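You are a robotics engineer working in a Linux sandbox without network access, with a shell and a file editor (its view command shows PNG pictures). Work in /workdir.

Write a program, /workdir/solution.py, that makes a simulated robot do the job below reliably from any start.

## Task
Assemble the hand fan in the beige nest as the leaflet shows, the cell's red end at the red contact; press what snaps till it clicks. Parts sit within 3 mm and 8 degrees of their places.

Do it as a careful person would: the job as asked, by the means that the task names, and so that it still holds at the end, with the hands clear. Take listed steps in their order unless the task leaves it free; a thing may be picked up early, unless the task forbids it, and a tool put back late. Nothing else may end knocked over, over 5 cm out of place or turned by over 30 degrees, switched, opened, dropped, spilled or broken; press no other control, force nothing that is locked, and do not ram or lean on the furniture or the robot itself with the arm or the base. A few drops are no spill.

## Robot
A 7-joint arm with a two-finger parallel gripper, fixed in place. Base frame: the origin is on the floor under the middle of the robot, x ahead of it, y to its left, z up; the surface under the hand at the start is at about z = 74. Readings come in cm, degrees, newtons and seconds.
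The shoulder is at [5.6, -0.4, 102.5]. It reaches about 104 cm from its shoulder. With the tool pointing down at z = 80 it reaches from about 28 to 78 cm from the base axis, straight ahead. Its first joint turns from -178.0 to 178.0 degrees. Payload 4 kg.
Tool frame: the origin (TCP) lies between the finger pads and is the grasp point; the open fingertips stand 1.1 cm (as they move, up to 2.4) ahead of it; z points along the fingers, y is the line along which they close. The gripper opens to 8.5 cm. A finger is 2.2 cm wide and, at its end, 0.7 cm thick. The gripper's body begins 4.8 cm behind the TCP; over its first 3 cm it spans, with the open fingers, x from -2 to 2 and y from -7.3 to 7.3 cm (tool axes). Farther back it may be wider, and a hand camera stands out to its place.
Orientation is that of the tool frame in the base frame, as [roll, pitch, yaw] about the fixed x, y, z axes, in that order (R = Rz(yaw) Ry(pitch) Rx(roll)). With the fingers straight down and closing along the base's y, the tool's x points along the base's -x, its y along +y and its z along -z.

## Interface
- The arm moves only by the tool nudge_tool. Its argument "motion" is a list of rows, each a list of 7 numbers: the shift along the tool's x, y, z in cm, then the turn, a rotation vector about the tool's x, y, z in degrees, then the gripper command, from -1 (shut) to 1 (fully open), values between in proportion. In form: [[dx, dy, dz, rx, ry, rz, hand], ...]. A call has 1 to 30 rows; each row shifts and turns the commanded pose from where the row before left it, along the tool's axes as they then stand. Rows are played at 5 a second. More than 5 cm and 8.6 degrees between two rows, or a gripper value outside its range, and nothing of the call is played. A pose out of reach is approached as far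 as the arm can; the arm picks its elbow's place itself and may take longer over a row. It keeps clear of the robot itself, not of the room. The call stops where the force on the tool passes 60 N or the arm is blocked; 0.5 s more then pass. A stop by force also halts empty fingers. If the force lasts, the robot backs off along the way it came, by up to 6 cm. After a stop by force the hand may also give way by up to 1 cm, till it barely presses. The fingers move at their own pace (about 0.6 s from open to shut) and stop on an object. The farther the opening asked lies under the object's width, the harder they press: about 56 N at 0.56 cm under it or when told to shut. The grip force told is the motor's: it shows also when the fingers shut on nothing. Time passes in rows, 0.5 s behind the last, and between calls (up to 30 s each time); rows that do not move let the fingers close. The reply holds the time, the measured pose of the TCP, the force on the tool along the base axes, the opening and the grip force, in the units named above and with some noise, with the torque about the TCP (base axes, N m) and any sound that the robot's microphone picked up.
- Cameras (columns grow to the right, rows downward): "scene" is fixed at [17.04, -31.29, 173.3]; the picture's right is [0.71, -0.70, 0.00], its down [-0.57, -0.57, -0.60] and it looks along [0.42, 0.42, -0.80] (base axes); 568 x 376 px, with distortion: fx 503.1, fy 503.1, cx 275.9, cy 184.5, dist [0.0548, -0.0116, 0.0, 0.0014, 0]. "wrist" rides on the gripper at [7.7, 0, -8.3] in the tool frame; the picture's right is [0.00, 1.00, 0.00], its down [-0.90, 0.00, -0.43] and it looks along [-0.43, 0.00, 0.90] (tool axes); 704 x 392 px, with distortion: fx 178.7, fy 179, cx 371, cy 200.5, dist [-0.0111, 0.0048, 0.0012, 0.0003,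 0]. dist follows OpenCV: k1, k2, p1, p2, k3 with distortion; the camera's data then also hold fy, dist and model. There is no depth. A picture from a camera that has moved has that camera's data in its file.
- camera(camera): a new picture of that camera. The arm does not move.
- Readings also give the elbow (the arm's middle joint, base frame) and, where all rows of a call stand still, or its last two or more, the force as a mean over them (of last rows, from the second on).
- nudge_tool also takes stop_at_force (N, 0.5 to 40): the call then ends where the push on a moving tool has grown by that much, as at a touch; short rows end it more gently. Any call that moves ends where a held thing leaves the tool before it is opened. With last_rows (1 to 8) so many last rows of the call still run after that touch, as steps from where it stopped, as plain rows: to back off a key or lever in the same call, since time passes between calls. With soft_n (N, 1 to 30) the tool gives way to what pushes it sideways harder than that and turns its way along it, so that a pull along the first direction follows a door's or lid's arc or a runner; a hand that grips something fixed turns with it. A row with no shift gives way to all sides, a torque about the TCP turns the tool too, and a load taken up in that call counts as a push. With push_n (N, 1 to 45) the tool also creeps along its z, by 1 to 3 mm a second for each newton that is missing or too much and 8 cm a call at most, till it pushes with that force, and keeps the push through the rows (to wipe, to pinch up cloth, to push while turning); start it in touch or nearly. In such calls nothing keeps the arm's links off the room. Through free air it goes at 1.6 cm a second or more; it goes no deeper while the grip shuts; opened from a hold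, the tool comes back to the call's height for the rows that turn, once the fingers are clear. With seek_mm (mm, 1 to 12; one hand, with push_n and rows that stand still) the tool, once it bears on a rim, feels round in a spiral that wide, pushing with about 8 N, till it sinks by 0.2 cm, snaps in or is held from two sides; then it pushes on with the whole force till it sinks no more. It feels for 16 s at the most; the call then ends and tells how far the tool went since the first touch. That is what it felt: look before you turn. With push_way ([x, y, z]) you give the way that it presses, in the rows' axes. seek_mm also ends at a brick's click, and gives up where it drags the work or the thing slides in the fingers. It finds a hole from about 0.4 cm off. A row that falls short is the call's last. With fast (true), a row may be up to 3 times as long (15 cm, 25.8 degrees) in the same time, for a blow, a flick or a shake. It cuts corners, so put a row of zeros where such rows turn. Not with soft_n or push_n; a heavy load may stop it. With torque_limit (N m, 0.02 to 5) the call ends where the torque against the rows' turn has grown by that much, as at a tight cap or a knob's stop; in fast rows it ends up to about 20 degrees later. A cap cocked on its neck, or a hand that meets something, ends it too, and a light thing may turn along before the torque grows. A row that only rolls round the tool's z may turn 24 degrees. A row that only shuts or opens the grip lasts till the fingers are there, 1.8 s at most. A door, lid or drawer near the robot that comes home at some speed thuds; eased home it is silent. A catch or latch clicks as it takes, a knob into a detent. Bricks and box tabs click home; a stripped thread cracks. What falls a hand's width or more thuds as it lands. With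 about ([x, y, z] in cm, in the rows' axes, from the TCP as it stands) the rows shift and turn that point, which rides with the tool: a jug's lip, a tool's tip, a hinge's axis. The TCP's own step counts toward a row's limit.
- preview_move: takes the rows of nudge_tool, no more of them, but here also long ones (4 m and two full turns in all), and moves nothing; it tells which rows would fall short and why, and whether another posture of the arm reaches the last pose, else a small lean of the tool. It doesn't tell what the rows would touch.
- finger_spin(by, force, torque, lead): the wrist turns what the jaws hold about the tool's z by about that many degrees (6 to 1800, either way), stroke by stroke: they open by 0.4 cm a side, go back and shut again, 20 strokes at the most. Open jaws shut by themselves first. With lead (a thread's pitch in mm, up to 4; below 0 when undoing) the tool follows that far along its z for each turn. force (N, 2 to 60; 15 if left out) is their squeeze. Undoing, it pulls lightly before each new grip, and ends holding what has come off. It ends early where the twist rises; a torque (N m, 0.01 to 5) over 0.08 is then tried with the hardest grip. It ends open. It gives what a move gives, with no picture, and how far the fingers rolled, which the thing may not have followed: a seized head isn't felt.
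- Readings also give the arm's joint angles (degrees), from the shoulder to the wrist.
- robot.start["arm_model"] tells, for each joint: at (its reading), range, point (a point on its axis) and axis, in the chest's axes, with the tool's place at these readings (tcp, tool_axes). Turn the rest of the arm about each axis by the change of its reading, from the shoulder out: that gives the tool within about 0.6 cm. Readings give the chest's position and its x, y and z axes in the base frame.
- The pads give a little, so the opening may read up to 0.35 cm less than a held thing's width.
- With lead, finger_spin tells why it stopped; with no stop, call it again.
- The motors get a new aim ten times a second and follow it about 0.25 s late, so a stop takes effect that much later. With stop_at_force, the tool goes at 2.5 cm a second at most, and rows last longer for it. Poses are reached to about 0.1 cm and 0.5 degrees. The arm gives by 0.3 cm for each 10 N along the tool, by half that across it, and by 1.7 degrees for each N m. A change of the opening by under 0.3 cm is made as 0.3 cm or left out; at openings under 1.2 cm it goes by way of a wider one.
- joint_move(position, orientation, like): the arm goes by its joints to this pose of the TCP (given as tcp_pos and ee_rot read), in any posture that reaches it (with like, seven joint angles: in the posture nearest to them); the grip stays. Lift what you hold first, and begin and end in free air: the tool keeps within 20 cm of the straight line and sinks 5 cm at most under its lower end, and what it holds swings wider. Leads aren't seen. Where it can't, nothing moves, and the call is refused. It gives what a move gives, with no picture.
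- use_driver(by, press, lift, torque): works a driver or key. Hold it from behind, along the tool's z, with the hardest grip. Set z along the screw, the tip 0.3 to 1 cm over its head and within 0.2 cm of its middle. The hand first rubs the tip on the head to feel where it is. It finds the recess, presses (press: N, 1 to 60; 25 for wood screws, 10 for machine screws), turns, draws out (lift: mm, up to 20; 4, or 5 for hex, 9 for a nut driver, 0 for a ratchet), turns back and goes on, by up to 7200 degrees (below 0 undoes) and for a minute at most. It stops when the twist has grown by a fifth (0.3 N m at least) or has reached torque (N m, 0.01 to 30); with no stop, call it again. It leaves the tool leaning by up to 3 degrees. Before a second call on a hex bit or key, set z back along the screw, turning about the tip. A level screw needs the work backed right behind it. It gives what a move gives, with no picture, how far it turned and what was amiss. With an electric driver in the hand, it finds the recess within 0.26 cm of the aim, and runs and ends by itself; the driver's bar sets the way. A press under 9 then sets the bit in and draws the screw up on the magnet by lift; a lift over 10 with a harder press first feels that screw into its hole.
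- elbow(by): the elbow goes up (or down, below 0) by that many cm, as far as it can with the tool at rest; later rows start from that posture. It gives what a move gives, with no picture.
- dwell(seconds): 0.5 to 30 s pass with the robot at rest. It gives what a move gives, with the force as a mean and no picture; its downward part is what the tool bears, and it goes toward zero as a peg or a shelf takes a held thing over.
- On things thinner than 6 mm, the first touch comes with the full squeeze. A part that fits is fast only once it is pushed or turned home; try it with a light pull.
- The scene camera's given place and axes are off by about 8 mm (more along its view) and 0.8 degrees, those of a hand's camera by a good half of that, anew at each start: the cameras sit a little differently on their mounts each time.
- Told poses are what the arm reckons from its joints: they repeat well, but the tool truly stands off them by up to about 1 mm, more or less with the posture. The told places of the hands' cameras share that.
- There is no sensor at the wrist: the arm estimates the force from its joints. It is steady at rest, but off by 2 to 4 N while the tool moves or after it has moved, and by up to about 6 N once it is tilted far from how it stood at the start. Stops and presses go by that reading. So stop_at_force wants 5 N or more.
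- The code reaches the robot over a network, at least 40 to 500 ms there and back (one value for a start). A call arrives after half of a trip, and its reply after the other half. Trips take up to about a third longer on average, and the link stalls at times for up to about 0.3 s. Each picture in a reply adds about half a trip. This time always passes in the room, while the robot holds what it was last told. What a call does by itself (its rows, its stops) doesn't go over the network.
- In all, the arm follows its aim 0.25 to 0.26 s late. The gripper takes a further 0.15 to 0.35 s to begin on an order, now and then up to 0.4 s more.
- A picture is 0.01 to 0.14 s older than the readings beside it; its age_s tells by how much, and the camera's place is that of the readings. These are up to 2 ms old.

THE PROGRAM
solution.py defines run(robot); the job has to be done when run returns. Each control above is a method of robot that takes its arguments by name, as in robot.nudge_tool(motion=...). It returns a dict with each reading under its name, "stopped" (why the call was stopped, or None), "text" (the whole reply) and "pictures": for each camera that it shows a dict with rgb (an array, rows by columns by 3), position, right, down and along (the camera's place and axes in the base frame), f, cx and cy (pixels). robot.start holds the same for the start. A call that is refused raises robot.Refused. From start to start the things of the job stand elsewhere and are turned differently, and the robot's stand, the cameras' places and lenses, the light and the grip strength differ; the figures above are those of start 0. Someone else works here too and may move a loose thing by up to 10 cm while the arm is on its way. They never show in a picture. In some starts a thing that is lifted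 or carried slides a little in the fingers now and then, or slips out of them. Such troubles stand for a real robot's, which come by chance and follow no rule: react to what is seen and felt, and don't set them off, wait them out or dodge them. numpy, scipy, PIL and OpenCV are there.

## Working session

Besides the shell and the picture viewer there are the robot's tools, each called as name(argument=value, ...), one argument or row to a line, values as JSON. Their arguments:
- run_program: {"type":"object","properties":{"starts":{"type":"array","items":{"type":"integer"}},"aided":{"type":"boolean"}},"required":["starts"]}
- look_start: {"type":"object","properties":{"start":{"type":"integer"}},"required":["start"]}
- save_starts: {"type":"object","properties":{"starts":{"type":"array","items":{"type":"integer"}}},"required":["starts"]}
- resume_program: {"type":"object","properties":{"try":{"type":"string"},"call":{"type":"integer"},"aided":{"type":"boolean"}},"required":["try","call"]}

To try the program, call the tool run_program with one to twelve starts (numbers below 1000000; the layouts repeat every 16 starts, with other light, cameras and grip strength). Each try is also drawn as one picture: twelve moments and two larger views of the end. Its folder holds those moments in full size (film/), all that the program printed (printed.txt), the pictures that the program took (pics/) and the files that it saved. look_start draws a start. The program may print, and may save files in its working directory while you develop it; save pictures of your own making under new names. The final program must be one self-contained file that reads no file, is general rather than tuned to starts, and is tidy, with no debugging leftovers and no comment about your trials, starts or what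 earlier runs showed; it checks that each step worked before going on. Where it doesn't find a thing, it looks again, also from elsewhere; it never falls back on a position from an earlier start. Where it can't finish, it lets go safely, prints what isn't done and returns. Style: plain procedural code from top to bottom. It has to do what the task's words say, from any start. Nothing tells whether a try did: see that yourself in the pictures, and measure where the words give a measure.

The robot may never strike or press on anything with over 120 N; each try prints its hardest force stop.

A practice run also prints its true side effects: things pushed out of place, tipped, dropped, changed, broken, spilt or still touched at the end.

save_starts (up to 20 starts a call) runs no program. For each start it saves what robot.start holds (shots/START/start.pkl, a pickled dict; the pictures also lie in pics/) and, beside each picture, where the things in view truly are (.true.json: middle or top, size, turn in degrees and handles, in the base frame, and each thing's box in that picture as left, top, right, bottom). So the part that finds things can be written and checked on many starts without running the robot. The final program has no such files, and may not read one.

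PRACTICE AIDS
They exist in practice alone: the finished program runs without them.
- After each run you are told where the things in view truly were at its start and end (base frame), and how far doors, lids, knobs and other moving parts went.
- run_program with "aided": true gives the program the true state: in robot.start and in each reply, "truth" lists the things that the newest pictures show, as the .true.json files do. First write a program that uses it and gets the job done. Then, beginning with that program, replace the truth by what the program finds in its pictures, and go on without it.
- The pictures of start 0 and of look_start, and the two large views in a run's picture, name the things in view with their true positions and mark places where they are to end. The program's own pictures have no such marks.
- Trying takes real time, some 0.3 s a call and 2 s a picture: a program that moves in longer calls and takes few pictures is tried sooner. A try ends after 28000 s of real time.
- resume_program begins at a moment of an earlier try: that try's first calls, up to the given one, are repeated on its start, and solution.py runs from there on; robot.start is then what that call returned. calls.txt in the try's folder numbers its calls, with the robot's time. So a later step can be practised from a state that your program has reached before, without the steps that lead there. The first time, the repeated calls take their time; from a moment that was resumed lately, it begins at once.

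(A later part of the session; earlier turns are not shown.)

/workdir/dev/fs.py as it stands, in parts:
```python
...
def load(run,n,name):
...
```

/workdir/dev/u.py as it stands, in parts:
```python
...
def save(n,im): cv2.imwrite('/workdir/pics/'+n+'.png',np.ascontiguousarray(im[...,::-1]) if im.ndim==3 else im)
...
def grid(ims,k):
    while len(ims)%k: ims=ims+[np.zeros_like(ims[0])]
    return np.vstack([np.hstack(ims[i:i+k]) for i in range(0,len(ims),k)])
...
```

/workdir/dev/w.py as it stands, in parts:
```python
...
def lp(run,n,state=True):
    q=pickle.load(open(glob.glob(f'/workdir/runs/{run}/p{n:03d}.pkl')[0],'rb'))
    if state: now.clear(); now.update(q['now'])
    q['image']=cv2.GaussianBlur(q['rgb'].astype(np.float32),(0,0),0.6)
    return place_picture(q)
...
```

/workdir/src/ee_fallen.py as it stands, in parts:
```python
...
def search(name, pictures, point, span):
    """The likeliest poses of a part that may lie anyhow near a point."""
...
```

run_program(
  starts=[56,57,59,69,70,71],
  aided=true,
)

```text
start 56: the program ran to its end; ended at 2534 s after 1413 calls; force stops 0; side effects: none; picture: runs/026_start56/film.png
truly, at the start (base frame, cm): fan housing middle [61.2, 39.6, 75.5], turned 97.0 degrees; circuit board middle [40.6, -7.0, 74.9], turned 176.0 degrees; red contact middle [75.5, -1.1, 74.9], turned -176.0 degrees; black contact middle [77.0, -5.9, 74.9], turned -80.0 degrees; battery cell middle [71.5, -24.9, 74.9], turned 103.0 degrees; charging port middle [70.4, -16.0, 75.0], turned -53.0 degrees; fan motor middle [48.4, 0.1, 75.2], turned -71.0 degrees; small rotor middle [87.2, 33.5, 74.8], turned 42.0 degrees; front grille middle [76.1, 51.0, 75.0], turned 162.0 degrees; centre cap middle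 [53.9, -7.9, 74.6], turned 72.0 degrees; long cover middle [50.9, -23.9, 74.8], turned -142.0 degrees; speed knob middle [66.1, -21.7, 74.7], turned -143.0 degrees; power key middle [81.7, -28.6, 74.6], turned 109.0 degrees
truly, at the end (base frame, cm): fan housing middle [63.9, 5.9, 76.7], turned -90.0 degrees; circuit board middle [63.9, 5.7, 76.8], turned -89.0 degrees; red contact middle [63.9, 3.5, 76.5], turned -90.0 degrees; black contact middle [63.8, -3.9, 76.4], turned -90.0 degrees; battery cell middle [52.6, 0.0, 74.9], turned 90.0 degrees; charging port middle [63.8, -5.1, 76.5], turned 90.0 degrees; fan motor middle [63.9, 12.9, 76.6], turned 24.0 degrees; small rotor middle [63.7, 12.8, 77.8], turned 113.0 degrees; front grille middle [76.1, 51.0, 75.0], turned 162.0 degrees; centre cap middle [53.9, -7.9, 74.6], turned 72.0 degrees; long cover middle [50.9, -23.9, 74.8], turned -142.0 degrees; speed knob middle [66.1, -21.7, 74.7], turned -143.0 degrees; power key middle [81.7, -28.6, 74.6], turned 109.0 degrees
FAILED cell
Not fitted: cell, cover, key, knob, grille, cap

start 57: the program ran to its end; ended at 814 s after 411 calls; force stops 0; side effects: hf cell on the floor; picture: runs/026_start57/film.png
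truly, at the start (base frame, cm): fan housing middle [39.8, 13.8, 75.5], turned -79.0 degrees; circuit board middle [79.6, -20.9, 74.9], turned 74.0 degrees; red contact middle [62.6, 7.6, 74.9], turned -115.0 degrees; black contact middle [61.1, -7.3, 74.9], turned 14.0 degrees; battery cell middle [43.8, -3.5, 74.9], turned -136.0 degrees; charging port middle [55.8, -25.0, 75.0], turned -77.0 degrees; fan motor middle [55.1, 49.1, 75.2], turned -1.0 degrees; small rotor middle [56.7, 37.7, 74.8], turned -57.0 degrees; front grille middle [85.4, 45.7, 75.0], turned -56.0 degrees; centre cap middle [43.8, 40.9, 74.6], turned -9.0 degrees; long cover middle [39.2, -18.0, 74.8], turned -160.0 degrees; speed knob middle [61.4, -23.0, 74.7], turned -147.0 degrees; power key middle [48.2, -9.3, 74.6], turned -168.0 degrees
truly, at the end (base frame, cm): fan housing middle [53.7, 10.9, 76.7], turned -90.0 degrees; circuit board middle [53.8, 10.7, 76.8], turned -90.0 degrees; red contact middle [53.7, 8.5, 76.5], turned 89.0 degrees; black contact middle [53.8, 1.1, 76.5], turned 90.0 degrees; charging port middle [53.8, -0.1, 76.5], turned 90.0 degrees; small rotor middle [53.6, 18.0, 77.8], turned 62.0 degrees; front grille middle [85.4, 45.7, 75.0], turned -56.0 degrees; centre cap middle [43.8, 40.9, 74.6], turned -9.0 degrees; long cover middle [39.2, -18.0, 74.8], turned -160.0 degrees; speed knob middle [61.4, -23.0, 74.7], turned -147.0 degrees; power key middle [48.2, -9.3, 74.6], turned -168.0 degrees; leaflet middle [84.2, 4.4, 87.3], turned -85.0 degrees
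FAILED cell
Not fitted: cell, cover, key, knob, grille, cap

start 59: the program ran to its end; ended at 2717 s after 1503 calls; force stops 0; side effects: none; picture: runs/026_start59/film.png
truly, at the start (base frame, cm): fan housing middle [55.6, 47.5, 75.5], turned 76.0 degrees; circuit board middle [70.0, -11.5, 74.9], turned -177.0 degrees; red contact middle [73.7, 10.2, 74.9], turned -7.0 degrees; black contact middle [69.2, 3.5, 74.9], turned -32.0 degrees; battery cell middle [45.9, 3.5, 74.9], turned -78.0 degrees; charging port middle [53.0, -9.4, 75.0], turned 77.0 degrees; fan motor middle [66.7, 52.1, 75.2], turned -11.0 degrees; small rotor middle [70.4, 39.8, 74.8], turned -76.0 degrees; front grille middle [80.2, 58.8, 75.0], turned 28.0 degrees; centre cap middle [43.8, 18.0, 74.6], turned 143.0 degrees; long cover middle [56.5, -2.5, 74.8], turned 6.0 degrees; speed knob middle [78.6, 1.3, 74.7], turned -65.0 degrees; power key middle [73.5, -5.1, 74.6], turned -48.0 degrees
truly, at the end (base frame, cm): fan housing middle [58.8, 15.8, 76.7], turned -90.0 degrees; circuit board middle [58.8, 15.7, 76.8], turned -89.0 degrees; red contact middle [58.8, 13.4, 76.4], turned 90.0 degrees; black contact middle [58.8, 6.0, 76.5], turned 90.0 degrees; battery cell middle [58.8, 9.7, 76.5], turned -90.0 degrees; charging port middle [58.9, 4.8, 76.5], turned 90.0 degrees; small rotor middle [58.9, 22.9, 77.8], turned -18.0 degrees; front grille middle [80.2, 58.8, 75.0], turned 28.0 degrees; centre cap middle [43.8, 18.0, 74.6], turned 143.0 degrees; long cover middle [46.1, 5.7, 74.8], turned 98.0 degrees; speed knob middle [78.6, 1.3, 74.7], turned -65.0 degrees; power key middle [73.5, -5.1, 74.6], turned -48.0 degrees
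FAILED cover
Not fitted: cover, key, knob, grille, cap

start 69: the program ran to its end; ended at 1851 s after 662 calls; force stops 1, the hardest at 60 N; side effects: none; picture: runs/026_start69/film.png
truly, at the start (base frame, cm): fan housing middle [64.7, 42.0, 75.5], turned -89.0 degrees; circuit board middle [58.4, -31.8, 74.9], turned 39.0 degrees; red contact middle [71.5, -3.5, 74.9], turned -59.0 degrees; black contact middle [72.6, -16.0, 74.9], turned 1.0 degrees; battery cell middle [63.9, -10.4, 74.9], turned -165.0 degrees; charging port middle [81.8, -17.0, 75.0], turned -49.0 degrees; fan motor middle [49.6, 10.1, 75.2], turned -80.0 degrees; small rotor middle [49.5, 39.7, 74.8], turned 156.0 degrees; front grille middle [81.1, 49.1, 75.0], turned 129.0 degrees; centre cap middle [73.9, 23.7, 74.6], turned 69.0 degrees; long cover middle [51.6, -13.3, 74.8], turned 70.0 degrees; speed knob middle [43.6, -21.7, 74.7], turned -15.0 degrees; power key middle [45.8, 1.3, 74.6], turned -88.0 degrees
truly, at the end (base frame, cm): fan housing middle [58.8, 10.9, 76.7], turned -90.0 degrees; circuit board middle [58.4, -31.8, 74.9], turned 39.0 degrees; red contact middle [71.5, -3.5, 74.9], turned -59.0 degrees; black contact middle [72.6, -16.0, 74.9], turned 1.0 degrees; battery cell middle [63.9, -10.4, 74.9], turned -165.0 degrees; charging port middle [81.8, -17.0, 75.0], turned -49.0 degrees; fan motor middle [58.8, 17.9, 76.6], turned 173.0 degrees; small rotor middle [52.9, 37.7, 74.8], turned 87.0 degrees; front grille middle [81.1, 49.1, 75.0], turned 129.0 degrees; centre cap middle [73.9, 23.7, 74.6], turned 69.0 degrees; long cover middle [51.6, -13.3, 74.8], turned 70.0 degrees; speed knob middle [43.6, -21.7, 74.7], turned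 -15.0 degrees; power key middle [45.8, 1.3, 74.6], turned -88.0 degrees
FAILED rotor
Not fitted: rotor, board, port, black contact, red contact, cell, cover, key, knob, grille, cap

start 70: the program ran to its end; ended at 2807 s after 1135 calls; force stops 0; side effects: none; picture: runs/026_start70/film.png
truly, at the start (base frame, cm): fan housing middle [37.7, 24.4, 75.5], turned 128.0 degrees; circuit board middle [44.0, -36.0, 74.9], turned 112.0 degrees; red contact middle [62.9, -9.6, 74.9], turned 88.0 degrees; black contact middle [65.3, -5.3, 74.9], turned 113.0 degrees; battery cell middle [71.5, -17.9, 74.9], turned -21.0 degrees; charging port middle [51.1, -23.0, 75.0], turned -38.0 degrees; fan motor middle [60.4, 39.5, 75.2], turned 38.0 degrees; small rotor middle [63.1, 24.7, 74.8], turned 43.0 degrees; front grille middle [71.0, 52.9, 75.0], turned -19.0 degrees; centre cap middle [53.3, -12.5, 74.6], turned -85.0 degrees; long cover middle [41.3, -3.1, 74.8], turned -60.0 degrees; speed knob middle [43.7, -13.8, 74.7], turned -25.0 degrees; power key middle [41.0, -24.4, 74.6], turned 107.0 degrees; leaflet middle [86.7, 6.0, 87.3], turned -90.0 degrees
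truly, at the end (base frame, cm): fan housing middle [53.8, 5.8, 76.7], turned -90.0 degrees; small rotor middle [53.7, 12.8, 77.8], turned 131.0 degrees; front grille middle [53.8, 12.8, 78.9], turned 56.0 degrees; centre cap middle [53.8, 12.8, 79.6], turned -99.0 degrees; long cover middle [53.8, 0.8, 77.1], turned -90.0 degrees; speed knob middle [53.9, 6.5, 77.9], turned 17.0 degrees; power key middle [53.8, 4.8, 77.7], turned 145.0 degrees; leaflet middle [86.7, 6.0, 87.3], turned -90.0 degrees
The fan is assembled.

start 71: the program ran to its end; ended at 1650 s after 772 calls; force stops 0; side effects: none; picture: runs/026_start71/film.png
truly, at the start (base frame, cm): fan housing middle [39.7, 8.2, 75.5], turned -140.0 degrees; circuit board middle [76.6, -49.1, 74.9], turned -116.0 degrees; red contact middle [64.5, -11.1, 74.9], turned -99.0 degrees; black contact middle [71.2, -34.7, 74.9], turned 89.0 degrees; battery cell middle [67.1, -22.2, 74.9], turned 43.0 degrees; charging port middle [48.3, -32.0, 75.0], turned 138.0 degrees; fan motor middle [70.2, 2.1, 75.2], turned -103.0 degrees; small rotor middle [67.6, 15.8, 74.8], turned -117.0 degrees; front grille middle [59.3, 31.2, 75.0], turned -104.0 degrees; centre cap middle [70.1, -4.6, 74.6], turned 108.0 degrees; long cover middle [64.3, -35.9, 74.8], turned -107.0 degrees; speed knob middle [39.3, -11.2, 74.7], turned -130.0 degrees; power key middle [40.6, -23.1, 74.6], turned 99.0 degrees
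truly, at the end (base frame, cm): fan housing middle [53.8, -9.1, 76.7], turned -90.0 degrees; small rotor middle [53.7, -2.1, 77.8], turned 81.0 degrees; front grille middle [53.8, -2.1, 78.9], turned -106.0 degrees; centre cap middle [53.8, -2.1, 79.6], turned -158.0 degrees; long cover middle [53.8, -14.2, 77.1], turned -90.0 degrees; speed knob middle [53.8, -8.5, 77.9], turned 9.0 degrees; power key middle [53.8, -10.2, 77.7], turned -29.0 degrees; leaflet middle [86.7, -9.0, 87.3], turned -90.0 degrees
The fan is assembled.
```

```bash
cd /workdir; cat dev/p.sh; dev/p.sh 026_start56 cell 45 | cut -c1-190; echo; dev/p.sh 026_start57 cell 14 | cut -c1-190
```

```text
#!/bin/bash
# p.sh run part [lines] [skip]
awk -v n="===== $2" 'index($0,"=====")&&p{exit} index($0,n){p=1} p' /workdir/runs/$1/log.txt | grep -v "look for\|heard: snap" | sed -e 's/array//g; s/  */ /g; s/; the commanded pose.*//' | tail -n +${4:-2} | head -${3:-14} | cut -c1-150
[c322 p90] !! unwind [13.9, 79.9, 98.2, 57.9, 94.3, -102.4, -175.4] [ 68.402 -13.155 84.37 ]
[c324 p91] seen cell (True, 0.85, ([ 71.492, -24.845, 74.9 ]), ([0.046, 0.131, 0. ])) TRUE [71.5, -24.9] foot 74.0 yaw 103.0 tilt 0
[c326 p91] !! unwind [13.7, 78.9, 98.4, 57.0, 95.0, -103.2, -175.4] [ 68.442 -13.025 85.51 ]
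[c328 p91] take True 2.1 -77.19 [-0. -0.] miss 14.38
[c334 p92] seen cell (True, 0.88, ([ 71.543, -24.805, 74.9 ]), ([0.05 , 0.041, 0. ])) TRUE [71.5, -24.9] foot 74.0 yaw 103.0 tilt 0
[c336 p92] take True 2.08 103.04 [0. 0.] miss 0.02
[c338 p93] gripped 1.8 23.5 0.88 [-0.034 -0.095] [-0.5 -0.031 3.045] [ 0. 0. -0.8]
[c339 p93] DROPPED cell
[c355 p99] look near cell 0.8 False at [24.7 7.7 -0.3] tilt 0 TRUE d 0.1 tilt 42
[c358 p99] take True 1.12 6.66 [ 0. -0.] miss 0.03
[c360 p100] gripped 1.76 22.8 0.83 [-0.007 -0.071] [-0.008 -0.032 3.081] [ 0. 0. -1.]
[c362 p100] !! unwind [22.3, 80.1, 98.4, 63.8, 95.0, -101.9, -175.0] [67.762 -6.255 83.98 ]
[c364 p101] held 0.93 [0.002 0.015] 0.31 err [5.98 3.96 5.32] TRUE [6.04 3.81] foot 4.9 yaw -38.0 tilt 43
[c367 p101] touch [3.31 0.59 3.32] F [1.4, -1.0, -0.1] w 1.76 
[c368 p101] !! nudged [3.19 0.2 1.78] F [-0.1, 1.4, 8.3] w 1.76 
[c371 p101] !! unwind [29.5, 81.6, 107.0, 77.6, 92.7, -107.3, -175.2] [63.532 -3.425 86.42 ]
[c373 p102] held 0.91 [0.012 0.008] 0.16 err [ 3.17 -0.2 7.74] TRUE [ 3.19 -0.33] foot 7.3 yaw -45.0 tilt 40
[c376 p102] touch [ 2.12 -1.33 6.24] F [-0.6, 1.9, 0.9] w 1.76 
[c377 p102] !! nudged [ 2.14 -1.83 4.42] F [0.5, 0.5, 1.2] w 1.76 
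[c380 p102] !! unwind [31.8, 82.1, 109.3, 82.0, 93.0, -108.9, -175.2] [61.802 -2.445 86.93 ]
[c382 p103] held 0.91 [-0.007 -0.001] 0.18 err [ 2.19 -1.94 8.23] TRUE [ 2.22 -2.04] foot 7.8 yaw -47.0 tilt 40
[c385 p103] touch [ 1.37 -3.32 6.01] F [0.9, 0.4, 1.0] w 1.76 
[c386 p103] !! nudged [ 1.42 -3.84 4.17] F [-0.2, 0.7, 3.2] w 1.76 
[c387 p103] lay at [52.6 0. 74. ] 90.0 [-0.232 -0.226]
[c391 p104] laid [0.07 0.07 2.08]
[c392 p104] laid [-0.03 -0.06 0.02]
[c409 p110] look near cell 0.72 False at [ 13.1 -11.9 -0.3] tilt 0 TRUE d 0.1 tilt 77
[c411 p110] take True 1.9 89.56 [ 0. -0.] miss 0.06
[c413 p111] gripped 1.8 22.8 0.78 [-0.016 -0.06 ] [ 0.028 -0.038 3.105] [ 0. 0. -1.5]
[c415 p111] !! unwind [32.4, 82.8, 116.9, 79.4, 92.2, -117.5, -175.3] [60.732 -0.205 90.29 ]
[c417 p112] held 0.92 [0.02 0.009] 0.34 err [ 0.02 -3.11 11.62] TRUE [ 0.13 -3.27] foot 11.4 yaw -45.0 tilt 76
[c420 p112] touch [ 0.2 -3.34 11.08] F [0.3, -1.1, -1.5] w 1.8 
[c421 p112] !! nudged [ 0.21 -3.81 9.17] F [0.4, 2.5, 0.9] w 1.8 
[c424 p112] !! unwind [33.0, 80.5, 117.1, 80.9, 94.7, -117.4, -175.2] [59.872 -0.515 92.15 ]
[c426 p113] held 0.87 [0.008 0. ] 0.46 err [ 0.32 -3.93 13.42] TRUE [ 0.34 -4.07] foot 13.2 yaw -47.0 tilt 76
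[c429 p113] touch [ 0.46 -4.04 12.95] F [-0.4, 2.2, 1.1] w 1.8 
[c430 p113] !! nudged [ 0.45 -4.55 10.99] F [-0.1, -0.8, -0.3] w 1.8 
[c433 p113] !! unwind [33.4, 79.7, 117.2, 82.6, 96.0, -117.4, -175.5] [59.072 -0.725 92.68 ]
[c435 p114] held 0.85 [ 0.004 -0.002] 0.49 err [ 0.56 -4.67 13.99] TRUE [ 0.66 -4.86] foot 13.7 yaw -48.0 tilt 75
[c438 p114] touch [ 0.73 -4.77 13.47] F [-1.0, 0.6, -0.9] w 1.76 
[c439 p114] !! nudged [ 0.66 -5.25 11.4 ] F [1.8, 1.0, 1.1] w 1.76 
[c440 p114] lay at [52.6 0. 74. ] 90.0 [-0.253 -0.182]
[c444 p115] laid [ 0.04 -0. -0.04]
[c462 p121] look near cell 0.66 False at [ 13. -11.3 -0.3] tilt 0 TRUE d 0.0 tilt 77
[c464 p121] take True 1.2 88.8 [ 0. -0.] miss 0.07

[c314 p89] seen cell (True, 0.81, ([43.959, -3.589, 74.9 ]), ([-0.002, 0.099, 0. ])) TRUE [43.8, -3.5] foot 74.0 yaw -136.0 tilt 0
[c316 p89] take True 1.53 44.57 [ 0. -0.] miss 0.04
[c318 p90] gripped 1.76 23.8 0.81 [0.044 0.082] [0.046 0.071 3.1 ] [0. 0. 0.2]
[c319 p90] DROPPED cell
[c320 p90] !! heard: thud
[c410 p135] FAILED cell
```

```bash
cd /workdir && dev/p.sh 026_start59 cover 40 | cut -c1-190; echo; dev/p.sh 026_start69 rotor 40 | cut -c1-190
```

```text
[c539 p157] seen cover (True, 0.92, ([56.667, -2.501, 74.875]), ([ 0.08 , -0.057, -0. ])) TRUE [56.5, -2.5] foot 74.0 yaw 6.0 tilt 0
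[c541 p157] take True 0.74 6.16 [ 0. -0.] miss 0.08
[c543 p158] gripped 4.02 22.8 0.89 [-0.033 -0.031] [-0.593 0.034 2.779] [ 0. 0. -0.2]
[c545 p158] !! unwind [49.7, 62.3, 121.5, 89.2, 121.3, -117.7, -175.5] [ 47.665 4.605 104.89 ]
[c549 p158] !! unwind [49.7, 62.5, 122.3, 89.9, 120.9, -117.9, -175.0] [ 47.635 4.485 104.95 ]
[c552 p159] held 0.92 [-0.001 -0.007] 0.01 err [ 5.88 -11.6 25.53] TRUE [ 5.83 -11.7 ] foot 25.4 yaw -52.0 tilt 1
[c557 p159] touch [ 5.68 -11.13 22.55] F [-0.4, -0.7, -0.2] w 4.02 
[c558 p159] !! nudged [ 5.7 -11.7 20.13] F [-0.6, -1.7, -0.1] w 4.02 
[c561 p159] !! unwind [48.6, 71.6, 123.6, 98.0, 114.1, -117.7, -175.4] [48.175 4.675 98.79 ]
[c564 p160] held 0.95 [-0.001 -0.004] 0.06 err [ 5.58 -10.96 19.6 ] TRUE [ 5.54 -11.1 ] foot 19.4 yaw -57.0 tilt 2
[c569 p160] touch [ 5.53 -10.76 17.42] F [-1.2, -0.7, -1.1] w 4.02 
[c570 p160] !! nudged [ 5.58 -11.46 14.86] F [-2.2, 0.6, -1.6] w 4.02 
[c573 p160] !! unwind [48.2, 76.8, 124.3, 103.5, 109.9, -117.8, -175.3] [48.085 4.615 95.28 ]
[c575 p161] held 0.91 [-0.001 0.002] 0.11 err [ 5.59 -11.02 16.17] TRUE [ 5.54 -11.1 ] foot 15.9 yaw -60.0 tilt 3
[c579 p161] touch [ 5.62 -10.89 15.3 ] F [-1.7, -0.6, -1.7] w 4.02 
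[c580 p161] !! nudged [ 5.72 -11.54 12.67] F [-2.0, 0.1, -0.9] w 4.02 
[c581 p161] lay at [46.201 5.706 74. ] 98.0 [-0.332 -0.027]
[c585 p162] laid [-0.02 0.12 0. ]
[c603 p168] look near cover 0.85 False at [ 17. -12.7 -0.3] tilt 0 TRUE d 0.1 tilt 0
[c605 p168] take True 1.52 97.84 [0. 0.] miss 0.13
[c607 p169] gripped 4.02 22.4 0.9 [0.011 0.094] [-0.552 0.032 2.672] [0. 0. 0.]
[c609 p169] !! unwind [56.8, 54.8, 114.2, 87.8, 127.0, -111.4, -175.2] [ 46.925 7.555 106.01 ]
[c612 p170] held 0.93 [ 0.008 -0.012] -0.04 err [ 2.53 -11.1 24.44] TRUE [ 2.54 -11.18] foot 24.4 yaw -46.0 tilt 1
[c617 p170] touch [ 2.7 -10.64 21.64] F [-1.5, 0.2, 0.1] w 4.02 
[c618 p170] !! nudged [ 2.74 -11.23 19.11] F [0.0, -0.5, 0.0] w 4.02 
[c621 p170] !! unwind [51.4, 72.5, 122.2, 97.1, 112.4, -117.6, -175.3] [48.625 7.495 97.84 ]
[c624 p171] held 0.93 [ 0.002 -0.006] -0.05 err [ 2.8 -10.58 18.88] TRUE [ 2.84 -10.68] foot 18.7 yaw -52.0 tilt 2
[c628 p171] touch [ 3.15 -10.26 16.52] F [-0.7, 1.0, 1.1] w 4.02 
[c629 p171] !! nudged [ 3.24 -10.83 14.27] F [-1.0, 0.1, -0.7] w 4.02 
[c632 p171] !! unwind [50.1, 76.9, 122.6, 101.7, 108.8, -117.9, -175.4] [48.685 6.845 94.77 ]
[c634 p172] held 0.91 [ 0.004 -0.002] -0.05 err [ 3.39 -10.46 15.78] TRUE [ 3.34 -10.59] foot 15.6 yaw -55.0 tilt 3
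[c638 p172] touch [ 3.51 -10.36 14.93] F [0.0, -0.7, -0.8] w 4.02 
[c639 p172] !! nudged [ 3.66 -10.99 12.45] F [-0.6, -0.5, -1.0] w 4.02 
[c640 p172] lay at [46.201 5.706 74. ] 98.0 [ 0.184 -0.391]
[c644 p173] laid [ 0.04 -0.04 -0.01]
[c663 p179] look near cover 0.89 False at [ 17.1 -12.7 -0.3] tilt 0 TRUE d 0.2 tilt 0
[c665 p179] !! unwind [49.1, 79.2, 124.7, 108.7, 111.3, -117.5, -175.4] [45.835 4.335 93.2 ]
[c667 p179] take True 1.54 -81.89 [-0. -0.] miss 15.14
[c673 p180] seen cover (True, 0.94, ([46.244, 5.708, 74.875]), ([-0.052, 0.044, 0. ])) TRUE [46.1, 5.6] foot 74.0 yaw 98.0 tilt 0
[c675 p180] take True 1.59 98.15 [0. 0.] miss 0.04

[c374 p140] seen rotor (True, 0.41, ([52.248, 34.088, 75.016]), ([-0.328, -0.116, 0. ])) TRUE [52.0, 34.1] foot 74.0 yaw -93.0 tilt 180
[c376 p140] take True 2.8 36.17 [ 0. -0.] miss 0.4
[c379 p141] seen rotor (True, 0.37, ([52.218, 34.11 , 75.016]), ([-0.03 , 0.022, 0. ])) TRUE [52.0, 34.1] foot 74.0 yaw -93.0 tilt 180
[c381 p141] take True 2.8 96.2 [0. 0.] miss 0.4
[c394 p147] look near rotor 0.44 False at [-16.4 -6.5 -0.2] tilt 0 TRUE d 0.3 tilt 180 (old)
[c400 p149] take True 2.8 -23.8 [-0. -0.] miss 0.38
[c404 p150] seen rotor (True, 0.37, ([52.184, 34.058, 75.016]), ([-0.062, -0.076, 0. ])) TRUE [52.0, 34.1] foot 74.0 yaw -93.0 tilt 180 (old)
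[c408 p150] take True 2.8 -83.82 [-0. -0.] miss 0.38
[c421 p156] look near rotor 0.42 False at [-16.3 -6.5 -0.2] tilt 0 TRUE d 0.4 tilt 180
[c425 p158] rescue {'cost': 24.63, 'width': 2.37, 'opening': 3.57, 'left': 0.0, 'room': 2.64}
[c428 p158] take None 2.64 162.02 [ 9.512 -3.086] miss 0.27
[c430 p159] gripped 1.79 5.6 0.3 [-0.037 0.151] [0.254 0.002 4.19 ] [0. 0. 3.5]
[c444 p165] look near rotor 0.43 False at [-16.6 -6.4 -0.2] tilt 0 TRUE d 0.4 tilt 180
[c448 p167] rescue {'cost': 35.12, 'width': 2.38, 'opening': 3.58, 'left': 0.0, 'room': 2.34}
[c451 p167] take None 2.34 -96.14 [ -2.138 -19.885] miss 0.42
[c465 p173] look near rotor 0.44 False at [-16.5 -6.4 -0.2] tilt 0 TRUE d 0.2 tilt 173 (old)
[c469 p175] rescue {'cost': 37.92, 'width': 2.38, 'opening': 3.58, 'left': 0.0, 'room': 2.52}
[c472 p175] take None 2.52 -178.96 [-19.997 -0.363] miss 0.24
[c474 p176] gripped 2.24 23.8 0.38 [-0.081 -0.008] [-0.811 0.021 3.876] [ 0. 0. -3.1]
[c474 p176] lay at [53.396 34.787 73.688] 36.0 [15.824 11.655]
[c477 p177] laid [-0.01 -0.03 0.31]
[c481 p178] seen rotor (False, 0.42, ([53.332, 34.679, 75.016]), ([0., 0., 0.])) TRUE [53.4, 34.8] foot 73.9 yaw 102.0 tilt 179 (old)
[c493 p184] look near rotor 0.45 False at [-17. -5.3 -0.2] tilt 0 TRUE d 0.1 tilt 179 (old)
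[c501 p187] take True 2.8 36.07 [ 0. -0.] miss 0.41
[c504 p188] seen rotor (True, 0.38, ([53.322, 34.654, 75.016]), ([-0.048, -0.082, 0. ])) TRUE [53.3, 34.8] foot 74.0 yaw 101.0 tilt 180
[c506 p188] take True 2.8 -23.97 [-0. -0.] miss 0.4
[c519 p194] look near rotor 0.44 False at [-17. -5.4 -0.2] tilt 0 TRUE d 0.2 tilt 180
[c527 p197] take True 2.8 96.07 [0. 0.] miss 0.39
[c531 p198] seen rotor (True, 0.37, ([53.394, 34.715, 75.016]), ([ 0.041, -0.016, 0. ])) TRUE [53.3, 34.8] foot 74.0 yaw 101.0 tilt 180 (old)
[c535 p198] take True 2.8 -83.96 [-0. -0.] miss 0.39
[c549 p204] look near rotor 0.45 False at [-16.9 -5.4 -0.2] tilt 0 TRUE d 0.2 tilt 180
[c555 p207] rescue {'cost': 27.33, 'width': 2.38, 'opening': 3.58, 'left': 0.0, 'room': 2.34}
[c557 p207] take None 2.34 141.42 [ 15.635 -12.472] miss 0.39
[c570 p213] look near rotor 0.47 False at [-16.8 -5.3 -0.2] tilt 0 TRUE d 0.2 tilt 176 (old)
[c577 p216] look near rotor 0.51 False at [-16.8 -5.3 -0.2] tilt 0 TRUE d 0.2 tilt 176 (old)
[c583 p219] look near rotor 0.44 False at [-16.8 -5.3 -0.2] tilt 0 TRUE d 0.2 tilt 176 (old)
[c589 p222] rescue {'cost': 31.91, 'width': 2.38, 'opening': 3.58, 'left': 0.0, 'room': 2.52}
[c592 p222] take None 2.52 -177.51 [-19.981 -0.868] miss 0.26
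[c593 p222] !! stopped in row 2: the force on the tool passed its limit at 60 N (the readings are from after the stop)
[c594 p223] gripped 1.85 0.4 0.32 [0.061 0.044] [-0.786 -0.001 4.175] [0. 0. 0.5]
```

```bash
cd /workdir && cat > dev/jj.py <<'E'
import sys,re
t=open(f'/workdir/runs/{sys.argv[1]}/replies.txt').read()
for b in re.split(r'\n(?=#\d+ )','\n'+t)[1:]:
    n=int(b[1:].split()[0])
    if int(sys.argv[2])<=n<=int(sys.argv[3]):
        g=lambda k:(re.search(k+r': (\[[^\]]*\])',b) or [0,''])[1]
        extra=[l for l in b.split('\n')[1:] if l and not re.match(r'(time_s|tcp_pos|ee_rot|contact_force|ft_torque|gripper_width|grip_force|joint angles|elbow:|chest)',l)]
        print(b.split('\n')[0][:46].replace("nudge_tool {'motion':",''),g('tcp_pos'),g('ee_rot'),g('joint angles'),' '.join(extra)[:int(sys.argv[4]) if len(sys.argv)>4 else 0])
E
python3 dev/jj.py 026_start56 296 334 160 | sed 's/, / /g'; python3 - <<'E'
import pickle
s=pickle.load(open('/workdir/shots/0/start.pkl','rb')) if __import__('os').path.exists('/workdir/shots/0/start.pkl') else pickle.load(open(__import__('glob').glob('/workdir/shots/*/start.pkl')[0],'rb'))
m=s['arm_model']; print(m)
E
```

```text
#296  3} [64.03 -13.45 76.26] [-179.5 -60.3 17.7] [-36.0 61.0 -2.6 114.6 54.5 -55.9 -2.9] mean force: [0.91 0.54 1.22] joints allow a turn about the tool's z of: [340.0 -250.0]
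#297  2} [64.05 -13.42 79.28] [-179.5 -60.3 17.7] [-36.4 56.5 -3.2 115.9 56.1 -53.7 -5.8] joints allow a turn about the tool's z of: [340.0 -240.0]
#298  12} [58.79 -15.21 83.6] [179.8 0.3 17.4] [5.9 48.9 40.5 82.1 146.5 -61.5 -121.6] mean force: [-0.35 0.39 0.88] joints allow a turn about the tool's z of: [70.0 -310.0]
#299 elbow {'by': 20} [58.83 -15.18 83.61] [179.8 0.3 17.4] [-8.2 44.5 13.8 81.3 168.7 -55.7 -138.0] out of reach approached as far as the arm can: row 1
#301  5} [66.17 -12.75 80.51] [-179.5 0.0 17.3] [0.3 56.2 27.6 65.8 154.2 -64.0 -134.7] mean force: [1.3 0.45 0.59] joints allow a turn about the tool's z of: [50.0 -320.0]
#302  4 'stop_at_force': [66.25 -12.79 77.57] [180.0 -0.2 17.3] [0.6 58.4 27.6 67.2 152.9 -60.3 -133.9] joints allow a turn about the tool's z of: [50.0 -320.0]
#303  3} [66.24 -12.79 77.56] [180.0 -0.2 17.3] [0.6 58.4 27.6 67.2 152.9 -60.3 -133.9] mean force: [1.39 1.05 0.05] joints allow a turn about the tool's z of: [50.0 -320.0]
#305  14} [72.88 3.42 80.62] [179.8 0.2 89.2] [12.9 63.8 29.2 47.8 153.0 -73.3 -81.6] joints allow a turn about the tool's z of: [100.0 -260.0]
#306  6} [63.83 3.53 80.74] [-179.7 0.0 89.2] [18.4 52.1 29.2 75.4 153.5 -59.5 -75.9] joints allow a turn about the tool's z of: [120.0 -260.0]
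#308  2} [63.87 3.56 80.3] [179.9 -0.3 89.7] [18.1 52.3 28.8 76.0 153.1 -58.4 -74.9] joints allow a turn about the tool's z of: [120.0 -260.0]
#309  5 'stop_at_force': [63.88 3.53 79.29] [179.9 -0.3 89.7] [18.0 53.1 28.6 76.3 152.6 -57.3 -74.6] joints allow a turn about the tool's z of: [120.0 -260.0]
#310  3} [63.89 3.53 79.29] [179.9 -0.3 89.7] [18.0 53.1 28.6 76.3 152.6 -57.3 -74.6] mean force: [0.57 -0.45 1.46] joints allow a turn about the tool's z of: [120.0 -260.0]
#311  2} [63.84 3.53 82.3] [179.9 -0.3 89.7] [18.6 50.8 29.9 75.3 153.4 -60.8 -75.2] joints allow a turn about the tool's z of: [120.0 -260.0]
#312  4} [63.85 2.94 82.7] [180.0 0.4 89.2] [18.7 50.6 30.6 75.0 153.8 -61.3 -75.7] mean force: [1.68 1.45 1.68] joints allow a turn about the tool's z of: [120.0 -260.0]
#313 elbow {'by': 20} [63.86 2.95 82.72] [179.9 0.4 89.2] [15.5 49.5 24.1 74.8 159.4 -59.9 -79.4] out of reach approached as far as the arm can: row 1
#314  3} [63.86 2.95 82.72] [180.0 0.4 89.2] [15.5 49.5 24.1 74.8 159.4 -59.9 -79.4] mean force: [-0.08 -0.4 -0.67] joints allow a turn about the tool's z of: [110.0 -260.0]
#315  2} [63.83 2.94 80.93] [180.0 -0.2 89.6] [16.2 51.3 26.0 75.7 156.1 -58.4 -76.5] joints allow a turn about the tool's z of: [120.0 -260.0]
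#316  8 'stop_at_force': [63.84 2.91 79.74] [-179.9 -0.2 89.1] [16.2 52.3 26.1 76.0 155.3 -57.3 -76.4] joints allow a turn about the tool's z of: [120.0 -260.0] stopped in row 8: the force on the tool changed by as much as was asked; the commanded pose now lies 
#317  6 'push_n': 10 'p [63.83 2.9 79.73] [179.8 -0.4 89.2] [16.2 52.2 26.1 76.4 155.0 -56.8 -76.1] mean force: [-2.02 1.02 9.25] joints allow a turn about the tool's z of: [120.0 -260.0]
#318  2} [63.71 2.87 82.55] [179.7 -0.4 89.2] [16.8 49.8 27.3 75.8 155.6 -59.9 -76.5] joints allow a turn about the tool's z of: [120.0 -260.0]
#319  4} [63.8 1.61 84.08] [-179.7 0.3 89.0] [16.2 49.2 28.4 74.1 156.4 -62.7 -76.3] mean force: [0.74 -0.14 -0.04] joints allow a turn about the tool's z of: [120.0 -260.0]
#321  26} [68.41 -13.23 83.1] [179.9 0.1 -41.1] [13.9 81.1 98.1 58.3 93.5 -101.6 -175.7] out of reach approached as far as the arm can: row 20 (row 20: joint 7 at its end (1 is at the shoulder); short by 0.9 cm and 7.0 degrees) joints allow a turn 
#322  10} [68.31 -13.14 84.37] [180.0 0.1 -40.6] [13.9 79.9 98.2 57.9 94.3 -102.4 -175.4] out of reach approached as far as the arm can: row 1 (row 1: joint 7 at its end (1 is at the shoulder); short by 2.1 cm and 0.0 degrees) joints allow a turn ab
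#323  8} [68.31 -13.15 84.34] [180.0 0.1 -40.6] [13.8 79.9 98.2 57.8 94.3 -102.4 -175.4] out of reach approached as far as the arm can: row 2 (row 2: joint 7 at its end (1 is at the shoulder); short by 0.9 cm and 7.0 degrees) joints allow a turn ab
#325  8} [68.32 -13.15 84.34] [180.0 0.1 -40.6] [13.8 79.9 98.2 57.8 94.3 -102.4 -175.4] out of reach approached as far as the arm can: row 2 (row 2: joint 7 at its end (1 is at the shoulder); short by 2.5 cm and 7.0 degrees) joints allow a turn ab
#326  10} [68.35 -13.01 85.51] [180.0 0.1 -40.1] [13.7 78.9 98.4 57.0 95.0 -103.2 -175.4] out of reach approached as far as the arm can: row 1 (row 1: joint 7 at its end (1 is at the shoulder); short by 2.1 cm and 0.0 degrees) joints allow a turn ab
#327  8} [68.36 -13.05 85.47] [180.0 0.1 -40.1] [13.7 78.9 98.4 57.0 95.0 -103.1 -175.4] out of reach approached as far as the arm can: row 2 (row 2: joint 7 at its end (1 is at the shoulder); short by 2.5 cm and 7.0 degrees) joints allow a turn ab
#328  16 'stop_at_force' [68.35 -13.05 85.46] [180.0 0.1 -40.1] [13.7 78.9 98.4 57.0 95.0 -103.1 -175.4] out of reach approached as far as the arm can: row 1 (row 1: joint 7 at its end (1 is at the shoulder); short by 0.9 cm and 2.0 degrees) joints allow a turn ab
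#329  2} [68.27 -12.97 86.5] [180.0 0.1 -40.1] [13.6 78.0 98.5 56.6 95.6 -103.8 -175.6] out of reach approached as far as the arm can: row 1 (row 1: joint 7 at its end (1 is at the shoulder); short by 1.9 cm and 0.0 degrees) joints allow a turn ab
#330  2} [68.27 -12.85 87.58] [179.9 0.1 -39.6] [13.5 77.0 98.7 55.7 96.2 -104.5 -175.6] out of reach approached as far as the arm can: row 1 (row 1: joint 7 at its end (1 is at the shoulder); short by 1.9 cm and 0.0 degrees) joints allow a turn ab
#331  2} [68.23 -12.65 88.58] [179.9 0.1 -39.1] [13.5 76.7 100.3 55.2 95.4 -106.0 -175.4] out of reach approached as far as the arm can: row 1 (row 1: joint 7 at its end (1 is at the shoulder); short by 2.0 cm and 0.0 degrees) joints allow a turn ab
#332  22} [71.51 -25.33 84.04] [-180.0 0.1 103.0] [-7.2 77.8 87.0 30.1 98.8 -98.9 -39.3] mean force: [0.76 -0.17 -0.2] joints allow a turn about the tool's z of: [130.0 -210.0]
#333 elbow {'by': 20} [71.52 -25.33 84.08] [179.9 0.1 102.9] [-16.0 68.0 23.9 29.2 157.9 -84.9 -49.6] out of reach approached as far as the arm can: row 1
{'at': [-45.3, 37.01, -90.31, 83.15, 37.24, 95.65, 139.11], 'range': [[-175.0, 175.0], [-126.0, 126.0], [-175.0, 175.0], [2.0, 145.0], [-175.0, 175.0], [-117.0, 117.0], [-175.0, 175.0]], 'point': [[6.0, 0.0, -12.84], [5.62, -0.38, 0.0], [14.07, -9.83, 16.8], [22.62, -18.47, 33.98], [37.96, -4.55, 36.42], [45.92, 2.35, 37.46], [45.92, 2.36, 20.72]], 'axis': [[0.0, 0.0, 1.0], [0.7108, 0.7034, 0.0], [-0.4234, 0.4278, -0.7986], [-0.5656, 0.5638, 0.6019], [-0.7532, -0.6504, -0.0985], [-0.6536, 0.7569, -0.0003], [-0.0003, 0.0002, 1.0]], 'slides': [False, False, False, False, False, False, False], 'tcp': [45.92, 2.36, 6.51], 'tool_axes': [[-1.0, 0.0013, -0.0003], [0.0013, 1.0, -0.0002], [0.0003, -0.0002, -1.0]]}
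```

```bash
cd /workdir && python3 dev/jj.py 026_start59 528 552 160 | sed 's/, / /g'
```

```text
#528  2} [58.87 9.78 82.01] [179.7 0.0 89.8] [27.0 46.1 28.9 85.9 154.6 -54.2 -81.0] joints allow a turn about the tool's z of: [120.0 -270.0]
#529  4} [58.83 9.75 82.72] [179.7 0.0 90.3] [27.1 45.5 29.1 85.7 155.0 -55.0 -80.7] mean force: [-1.5 -0.35 -0.44] joints allow a turn about the tool's z of: [120.0 -270.0]
#530  3} [58.84 9.74 82.71] [-179.9 -0.2 90.3] [26.8 45.7 29.0 85.1 154.9 -55.8 -80.6] mean force: [-0.57 -1.16 -0.45] joints allow a turn about the tool's z of: [120.0 -270.0]
#531  2} [58.92 9.77 80.99] [179.8 0.5 90.3] [27.3 47.2 29.0 86.0 154.3 -53.3 -80.4] joints allow a turn about the tool's z of: [120.0 -270.0]
#532  8 'stop_at_force': [58.96 9.75 79.75] [-179.9 -0.1 90.3] [25.8 48.2 27.1 86.1 154.3 -52.0 -80.2] joints allow a turn about the tool's z of: [120.0 -270.0] stopped in row 8: the force on the tool changed by as much as was asked; the commanded pose now lies 
#533  6 'push_n': 10 'p [58.94 9.75 79.74] [179.7 -0.1 90.3] [26.0 48.1 27.2 86.5 154.1 -51.5 -80.1] mean force: [-1.98 -0.01 9.15] joints allow a turn about the tool's z of: [120.0 -270.0]
#534  2} [58.8 9.75 82.52] [179.9 0.0 90.2] [26.9 45.7 28.8 85.5 155.1 -55.2 -80.8] joints allow a turn about the tool's z of: [120.0 -270.0]
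#535  4} [58.89 7.78 84.07] [179.9 0.0 90.2] [25.3 44.2 29.5 85.3 155.7 -56.8 -79.1] mean force: [-0.17 -0.65 -0.3] joints allow a turn about the tool's z of: [120.0 -270.0]
#537  15} [54.65 -2.62 82.8] [-179.7 0.0 6.4] [26.4 46.1 49.5 96.8 138.8 -57.0 -135.4] mean force: [-0.67 0.26 -0.48] joints allow a turn about the tool's z of: [50.0 -340.0]
#538 elbow {'by': 20} [54.67 -2.62 82.77] [-179.7 0.0 6.4] [9.9 39.2 20.8 96.1 162.0 -48.0 -154.9] out of reach approached as far as the arm can: row 1
#540  4} [57.18 -2.41 79.66] [179.8 0.2 5.9] [13.3 45.6 26.5 91.9 155.1 -48.6 -151.1] joints allow a turn about the tool's z of: [50.0 -340.0]
#541  4 'stop_at_force': [57.13 -2.37 76.77] [179.9 0.2 6.4] [15.0 49.2 29.4 92.9 149.3 -46.4 -146.1] joints allow a turn about the tool's z of: [50.0 -340.0]
#542  3} [57.13 -2.38 76.78] [-179.7 0.0 6.4] [14.6 49.1 29.0 93.1 149.0 -46.1 -145.6] mean force: [-0.44 0.46 -0.43] joints allow a turn about the tool's z of: [50.0 -340.0]
#544  17} [52.58 5.31 82.51] [-179.9 -0.2 -51.0] [45.0 93.4 117.5 101.2 91.9 -117.5 -175.2] out of reach approached as far as the arm can: row 11 (row 11: joint 6 7 at its end (1 is at the shoulder); short by 1.0 cm and 7.0 degrees) joints allow a tu
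#545  8} [47.59 4.62 104.89] [180.0 -0.2 -51.0] [49.7 62.3 121.5 89.2 121.3 -117.7 -175.5] out of reach approached as far as the arm can: row 7 (row 7: joint 6 7 at its end (1 is at the shoulder); short by 1.3 cm and 0.0 degrees) joints allow a turn
#546 elbow {'by': 20} [47.64 4.6 104.81] [180.0 -0.2 -51.0] [49.6 62.4 121.5 89.3 121.2 -117.7 -175.5] out of reach approached as far as the arm can: row 1
#547  9} [47.63 4.62 104.29] [-179.7 -0.7 -51.5] [50.1 62.9 121.7 90.5 120.8 -117.0 -175.6] out of reach approached as far as the arm can: row 2 (row 2: joint 6 7 at its end (1 is at the shoulder); short by 3.3 cm and 6.0 degrees) joints allow a turn
#548  9} [47.71 4.62 103.87] [-179.4 -0.4 -51.8] [49.7 63.7 122.0 91.0 120.0 -117.4 -175.3] out of reach approached as far as the arm can: row 2 (row 2: joint 6 7 at its end (1 is at the shoulder); short by 3.8 cm and 6.0 degrees) joints allow a turn
#549  6} [47.56 4.5 104.95] [-179.5 -0.6 -51.2] [49.7 62.5 122.3 89.9 120.9 -117.9 -175.0] out of reach approached as far as the arm can: row 1 (row 1: joint 6 7 at its end (1 is at the shoulder); short by 2.3 cm and 0.0 degrees) joints allow a turn
#550 elbow {'by': 20} [47.55 4.47 104.93] [-179.4 -0.6 -51.2] [49.6 62.5 122.3 89.9 120.9 -117.8 -175.0] out of reach approached as far as the arm can: row 1
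#551  9} [47.66 4.43 104.5] [-179.5 -0.6 -51.7] [49.5 63.0 122.1 90.4 120.6 -117.6 -175.3] out of reach approached as far as the arm can: row 2 (row 2: joint 6 7 at its end (1 is at the shoulder); short by 3.9 cm and 6.0 degrees) joints allow a turn
```

```bash
cd /workdir; python3 - <<'E'
import glob,re,numpy as np
for d in sorted(glob.glob('runs/02[0-6]_*')):
    try: t=open(d+'/replies.txt').read()
    except: continue
    first=None;n=0;lim=0
    for b in re.split(r'\n(?=#\d+ )','\n'+t)[1:]:
        j=re.search(r'joint angles: (\[[^\]]*\])',b); r=re.search(r'ee_rot: (\[[^\]]*\])',b)
        if not j: continue
        j=eval(j[1]); r=eval(r[1]); lean=np.degrees(np.arccos(-np.cos(np.radians(r[0]))*np.cos(np.radians(r[1]))))
        if j[5]<0 and lean<25: n+=1; first=first or b.split()[0]
        lim+='at its end' in b
    if n or lim: print(d[5:],first,n,'limit',lim)
E
grep -h "held thing left" runs/02[012]_*/log.txt | sed 's/.*!! //' | cut -c1-22 | sort | uniq -c | sort -k5n | tr '\n' ';'; echo; grep -n "rotor" runs/026_start69/log.txt | head -12 | cut -c1-160; grep -n "=====" runs/026_start69/log.txt
```

```text
021_start48 #330 6 limit 1
023_start33 #68 15 limit 0
023_start57 #1058 1 limit 0
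024_start33 #424 47 limit 11
026_start56 #298 886 limit 393
026_start59 #386 846 limit 418
026_start70 #1083 33 limit 0
026_start71 #51 21 limit 14
      1 stopped in row 3: the ;      5 stopped in row 4: the ;      1 stopped in row 5: the ;      1 stopped in row 6: the ;      3 stopped in row 7: the ;      1 stopped in row 8: the ;      2 stopped in row 9: the ;      1 stopped in row 10: the;      1 stopped in row 11: the;      1 stopped in row 12: the;      2 stopped in row 14: the;      1 stopped in row 15: the;      1 stopped in row 16: the;      1 stopped in row 19: the;
2:[c30 p13] survey True [0.7056416252557731, 0.3817016317016317] [ 70.92 -23.32  49.58] [58.82 10.92 74.  ] -89.73 {'cell': 0.77, 'rotor': 0.76, 'port': 0.88, '
92:[c372 p139] ===== rotor
93:[c374 p140] seen rotor (True, 0.41, array([52.248, 34.088, 75.016]), array([-0.328, -0.116,  0.   ])) TRUE [52.0, 34.1] foot 74.0 yaw -93.0 tilt 180
95:[c379 p141] seen rotor (True, 0.37, array([52.218, 34.11 , 75.016]), array([-0.03 ,  0.022,  0.   ])) TRUE [52.0, 34.1] foot 74.0 yaw -93.0 tilt 180
97:[c394 p147] look near rotor 0.44 False at [-16.4  -6.5  -0.2] tilt 0 TRUE d 0.3 tilt 180 (old)
98:[c396 p148] look for rotor None
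99:[c398 p149] look for rotor 0.42
101:[c404 p150] seen rotor (True, 0.37, array([52.184, 34.058, 75.016]), array([-0.062, -0.076,  0.   ])) TRUE [52.0, 34.1] foot 74.0 yaw -93.0 tilt 180 (old)
103:[c421 p156] look near rotor 0.42 False at [-16.3  -6.5  -0.2] tilt 0 TRUE d 0.4 tilt 180
104:[c423 p157] look for rotor None
105:[c425 p158] look for rotor 0.41
109:[c444 p165] look near rotor 0.43 False at [-16.6  -6.4  -0.2] tilt 0 TRUE d 0.4 tilt 180
3:[c30 p13] ===== housing
49:[c221 p79] ===== motor
92:[c372 p139] ===== rotor
```

```bash
cd /workdir && dev/p.sh 026_start69 housing 46 | grep -v "SEATED\|touch" | cut -c1-130; python3 - <<'E'
import pickle
last=None
for n in range(13,141):
    q=pickle.load(open(f'/workdir/runs/026_start69/p{n:03d}.pkl','rb')); t=q['truth'].get('small rotor')
    k=t and (tuple(round(c) for c in t['centre']),t['tilt']//5)
    if k!=last: print(n,q['call'],t['centre'],t['tilt'])
    last=k
E
```

```text
[c34 p14] seen housing (True, 0.75, ([64.758, 41.927, 75.725]), ([ 0.225, -0.206, 0. ])) TRUE [64.7, 42.0] foot 74.0 yaw -89.0 til
[c36 p14] take False 1.83 91.08 [-0.284 14.997] miss 0.1
[c38 p15] gripped 4.0 29.1 0.87 [-0.002 0.103] [5.54 0.022 4.173] [ 0. 0. -1.1]
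[c38 p15] lay at [48.177 54.284 74. ] 52.0 [ 9.335 11.836]
[c41 p16] laid [-0.06 -0.01 0. ]
[c45 p17] seen housing (True, 0.63, ([43.86 , 48.796, 75.725]), ([ 0.089, -0.061, 0. ])) TRUE [43.8, 48.9] foot 74.0 yaw -128.0 ti
[c47 p17] take True 1.95 51.89 [ 0. -0.] miss 0.15
[c49 p18] gripped 4.0 28.2 0.81 [0.025 0.044] [ 6.381 -0.003 2.451] [0. 0. 0.2]
[c50 p18] !! stopped in row 5: the held thing left the tool
[c62 p24] look near housing 0.72 True at [-26.1 -12.9 0.2] tilt 2 TRUE d 0.1 tilt 0
[c62 p24] rescue None
[c62 p24] !! drag [-2.598 1.5 0. ]
[c79 p30] look near housing 0.68 True at [-26.1 -12.9 0.3] tilt 2 TRUE d 0.1 tilt 0
[c79 p30] rescue None
[c79 p30] !! drag [-2.598 1.5 0. ]
[c96 p36] look near housing 0.67 False at [-26.1 -12.9 0.6] tilt 0 TRUE d 0.2 tilt 0
[c98 p36] take False 0.09 56.03 [ 1.57 -19.145] miss 1.55
[c101 p37] seen housing (False, 0.6, ([45.759, 43.901, 75.725]), ([0., 0., 0.])) TRUE [45.9, 44.0] foot 74.0 yaw -125.0 tilt 0
[c113 p43] look near housing 0.69 False at [-26.1 -12.7 0.6] tilt 0 TRUE d 0.2 tilt 0
[c113 p43] rescue None
[c113 p43] !! drag [-0.776 2.898 0. ]
[c130 p49] look near housing 0.67 False at [-26.1 -12.7 0.6] tilt 0 TRUE d 0.2 tilt 0
[c130 p49] rescue None
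[c130 p49] !! drag [-0.776 2.898 0. ]
[c147 p55] look near housing 0.74 True at [-26.1 -12.7 0.4] tilt 1 TRUE d 0.1 tilt 0
[c147 p55] rescue None
[c147 p55] !! drag [-0.776 2.898 0. ]
[c164 p61] look near housing 0.66 False at [-26.1 -12.7 0.6] tilt 0 TRUE d 0.2 tilt 0
[c164 p61] rescue None
[c164 p61] !! drag [-0.776 2.898 0. ]
[c181 p67] look near housing 0.66 True at [-26.1 -12.7 0.4] tilt 4 TRUE d 0.1 tilt 0
[c181 p67] rescue None
[c181 p67] !! drag [-0.776 2.898 0. ]
[c198 p73] look near housing 0.65 False at [-28.5 -13.2 0.6] tilt 0 TRUE d 0.2 tilt 0
[c198 p73] rescue {'cost': 23.37, 'width': 3.99, 'opening': 5.19, 'left': 0.0, 'room': 0.35}
[c200 p73] take None 0.35 55.74 [5.629 8.265] miss 0.04
[c202 p74] gripped 4.0 29.1 0.88 [-0.019 0.067] [5.383 0.011 3.774] [ 0. 0. -0.]
[c202 p74] lay at [48.045 54.388 73.95 ] 52.0 [6.008 7.814]
[c205 p75] laid [-0. 0.07 0.03]
[c209 p76] seen housing (True, 0.66, ([43.772, 48.92 , 75.725]), ([0.001, 0.064, 0. ])) TRUE [43.8, 49.0] foot 74.0 yaw -128.0 til
[c211 p76] take True 1.95 52.28 [ 0. -0.] miss 0.09
[c213 p77] gripped 4.0 28.7 0.82 [-0.026 0.023] [6.348 0.056 2.416] [0. 0. 0.1]
[c215 p78] held 0.81 [0.014 0.002] -0.03 err [-0.11 -0.07 1.78] TRUE [ 6.77 -0.12] foot 1.7 yaw -90.0 tilt 0
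13 30 [49.5, 39.7, 74.8] 0
19 52 [52.0, 33.9, 74.8] 180
94 256 [52.1, 34.3, 74.9] 176
95 260 [52.0, 34.1, 74.8] 180
```

```bash
cd /workdir && python3 dev/jj.py 026_start69 47 52 200| sed 's/, / /g'; python3 - <<'E'
exec(open('dev/w.py').read())
save('t',grid([cv2.resize(lp('026_start69',n)['rgb'],None,fx=.9,fy=.9) for n in (17,18,20,23)],2))
E
```

```text
#47  4 'stop_at_force':  [44.26 49.3 76.39] [-179.7 0.0 51.6] [56.3 58.7 9.7 64.3 -10.2 57.7 5.9] joints allow a turn about the tool's z of: [210.0 -200.0]
#48  3} [44.28 49.33 76.42] [-179.7 -0.3 51.6] [56.4 58.6 9.7 64.6 -10.2 57.3 5.9] mean force: [0.14 0.21 2.06] joints allow a turn about the tool's z of: [210.0 -200.0]
#50  12} [49.56 35.81 79.89] [-179.6 -0.2 65.5] [42.6 48.7 6.4 79.5 -6.6 52.2 31.2] joints allow a turn about the tool's z of: [240.0 -190.0] stopped in row 5: the held thing left the tool; the commanded pose is now the measured one
#51  7} [40.89 40.82 86.34] [179.9 -10.0 39.0] [60.5 35.5 15.5 95.0 -10.9 41.1 -2.0] mean force: [2.68 -0.11 1.06] joints allow a turn about the tool's z of: [210.0 -230.0]
```

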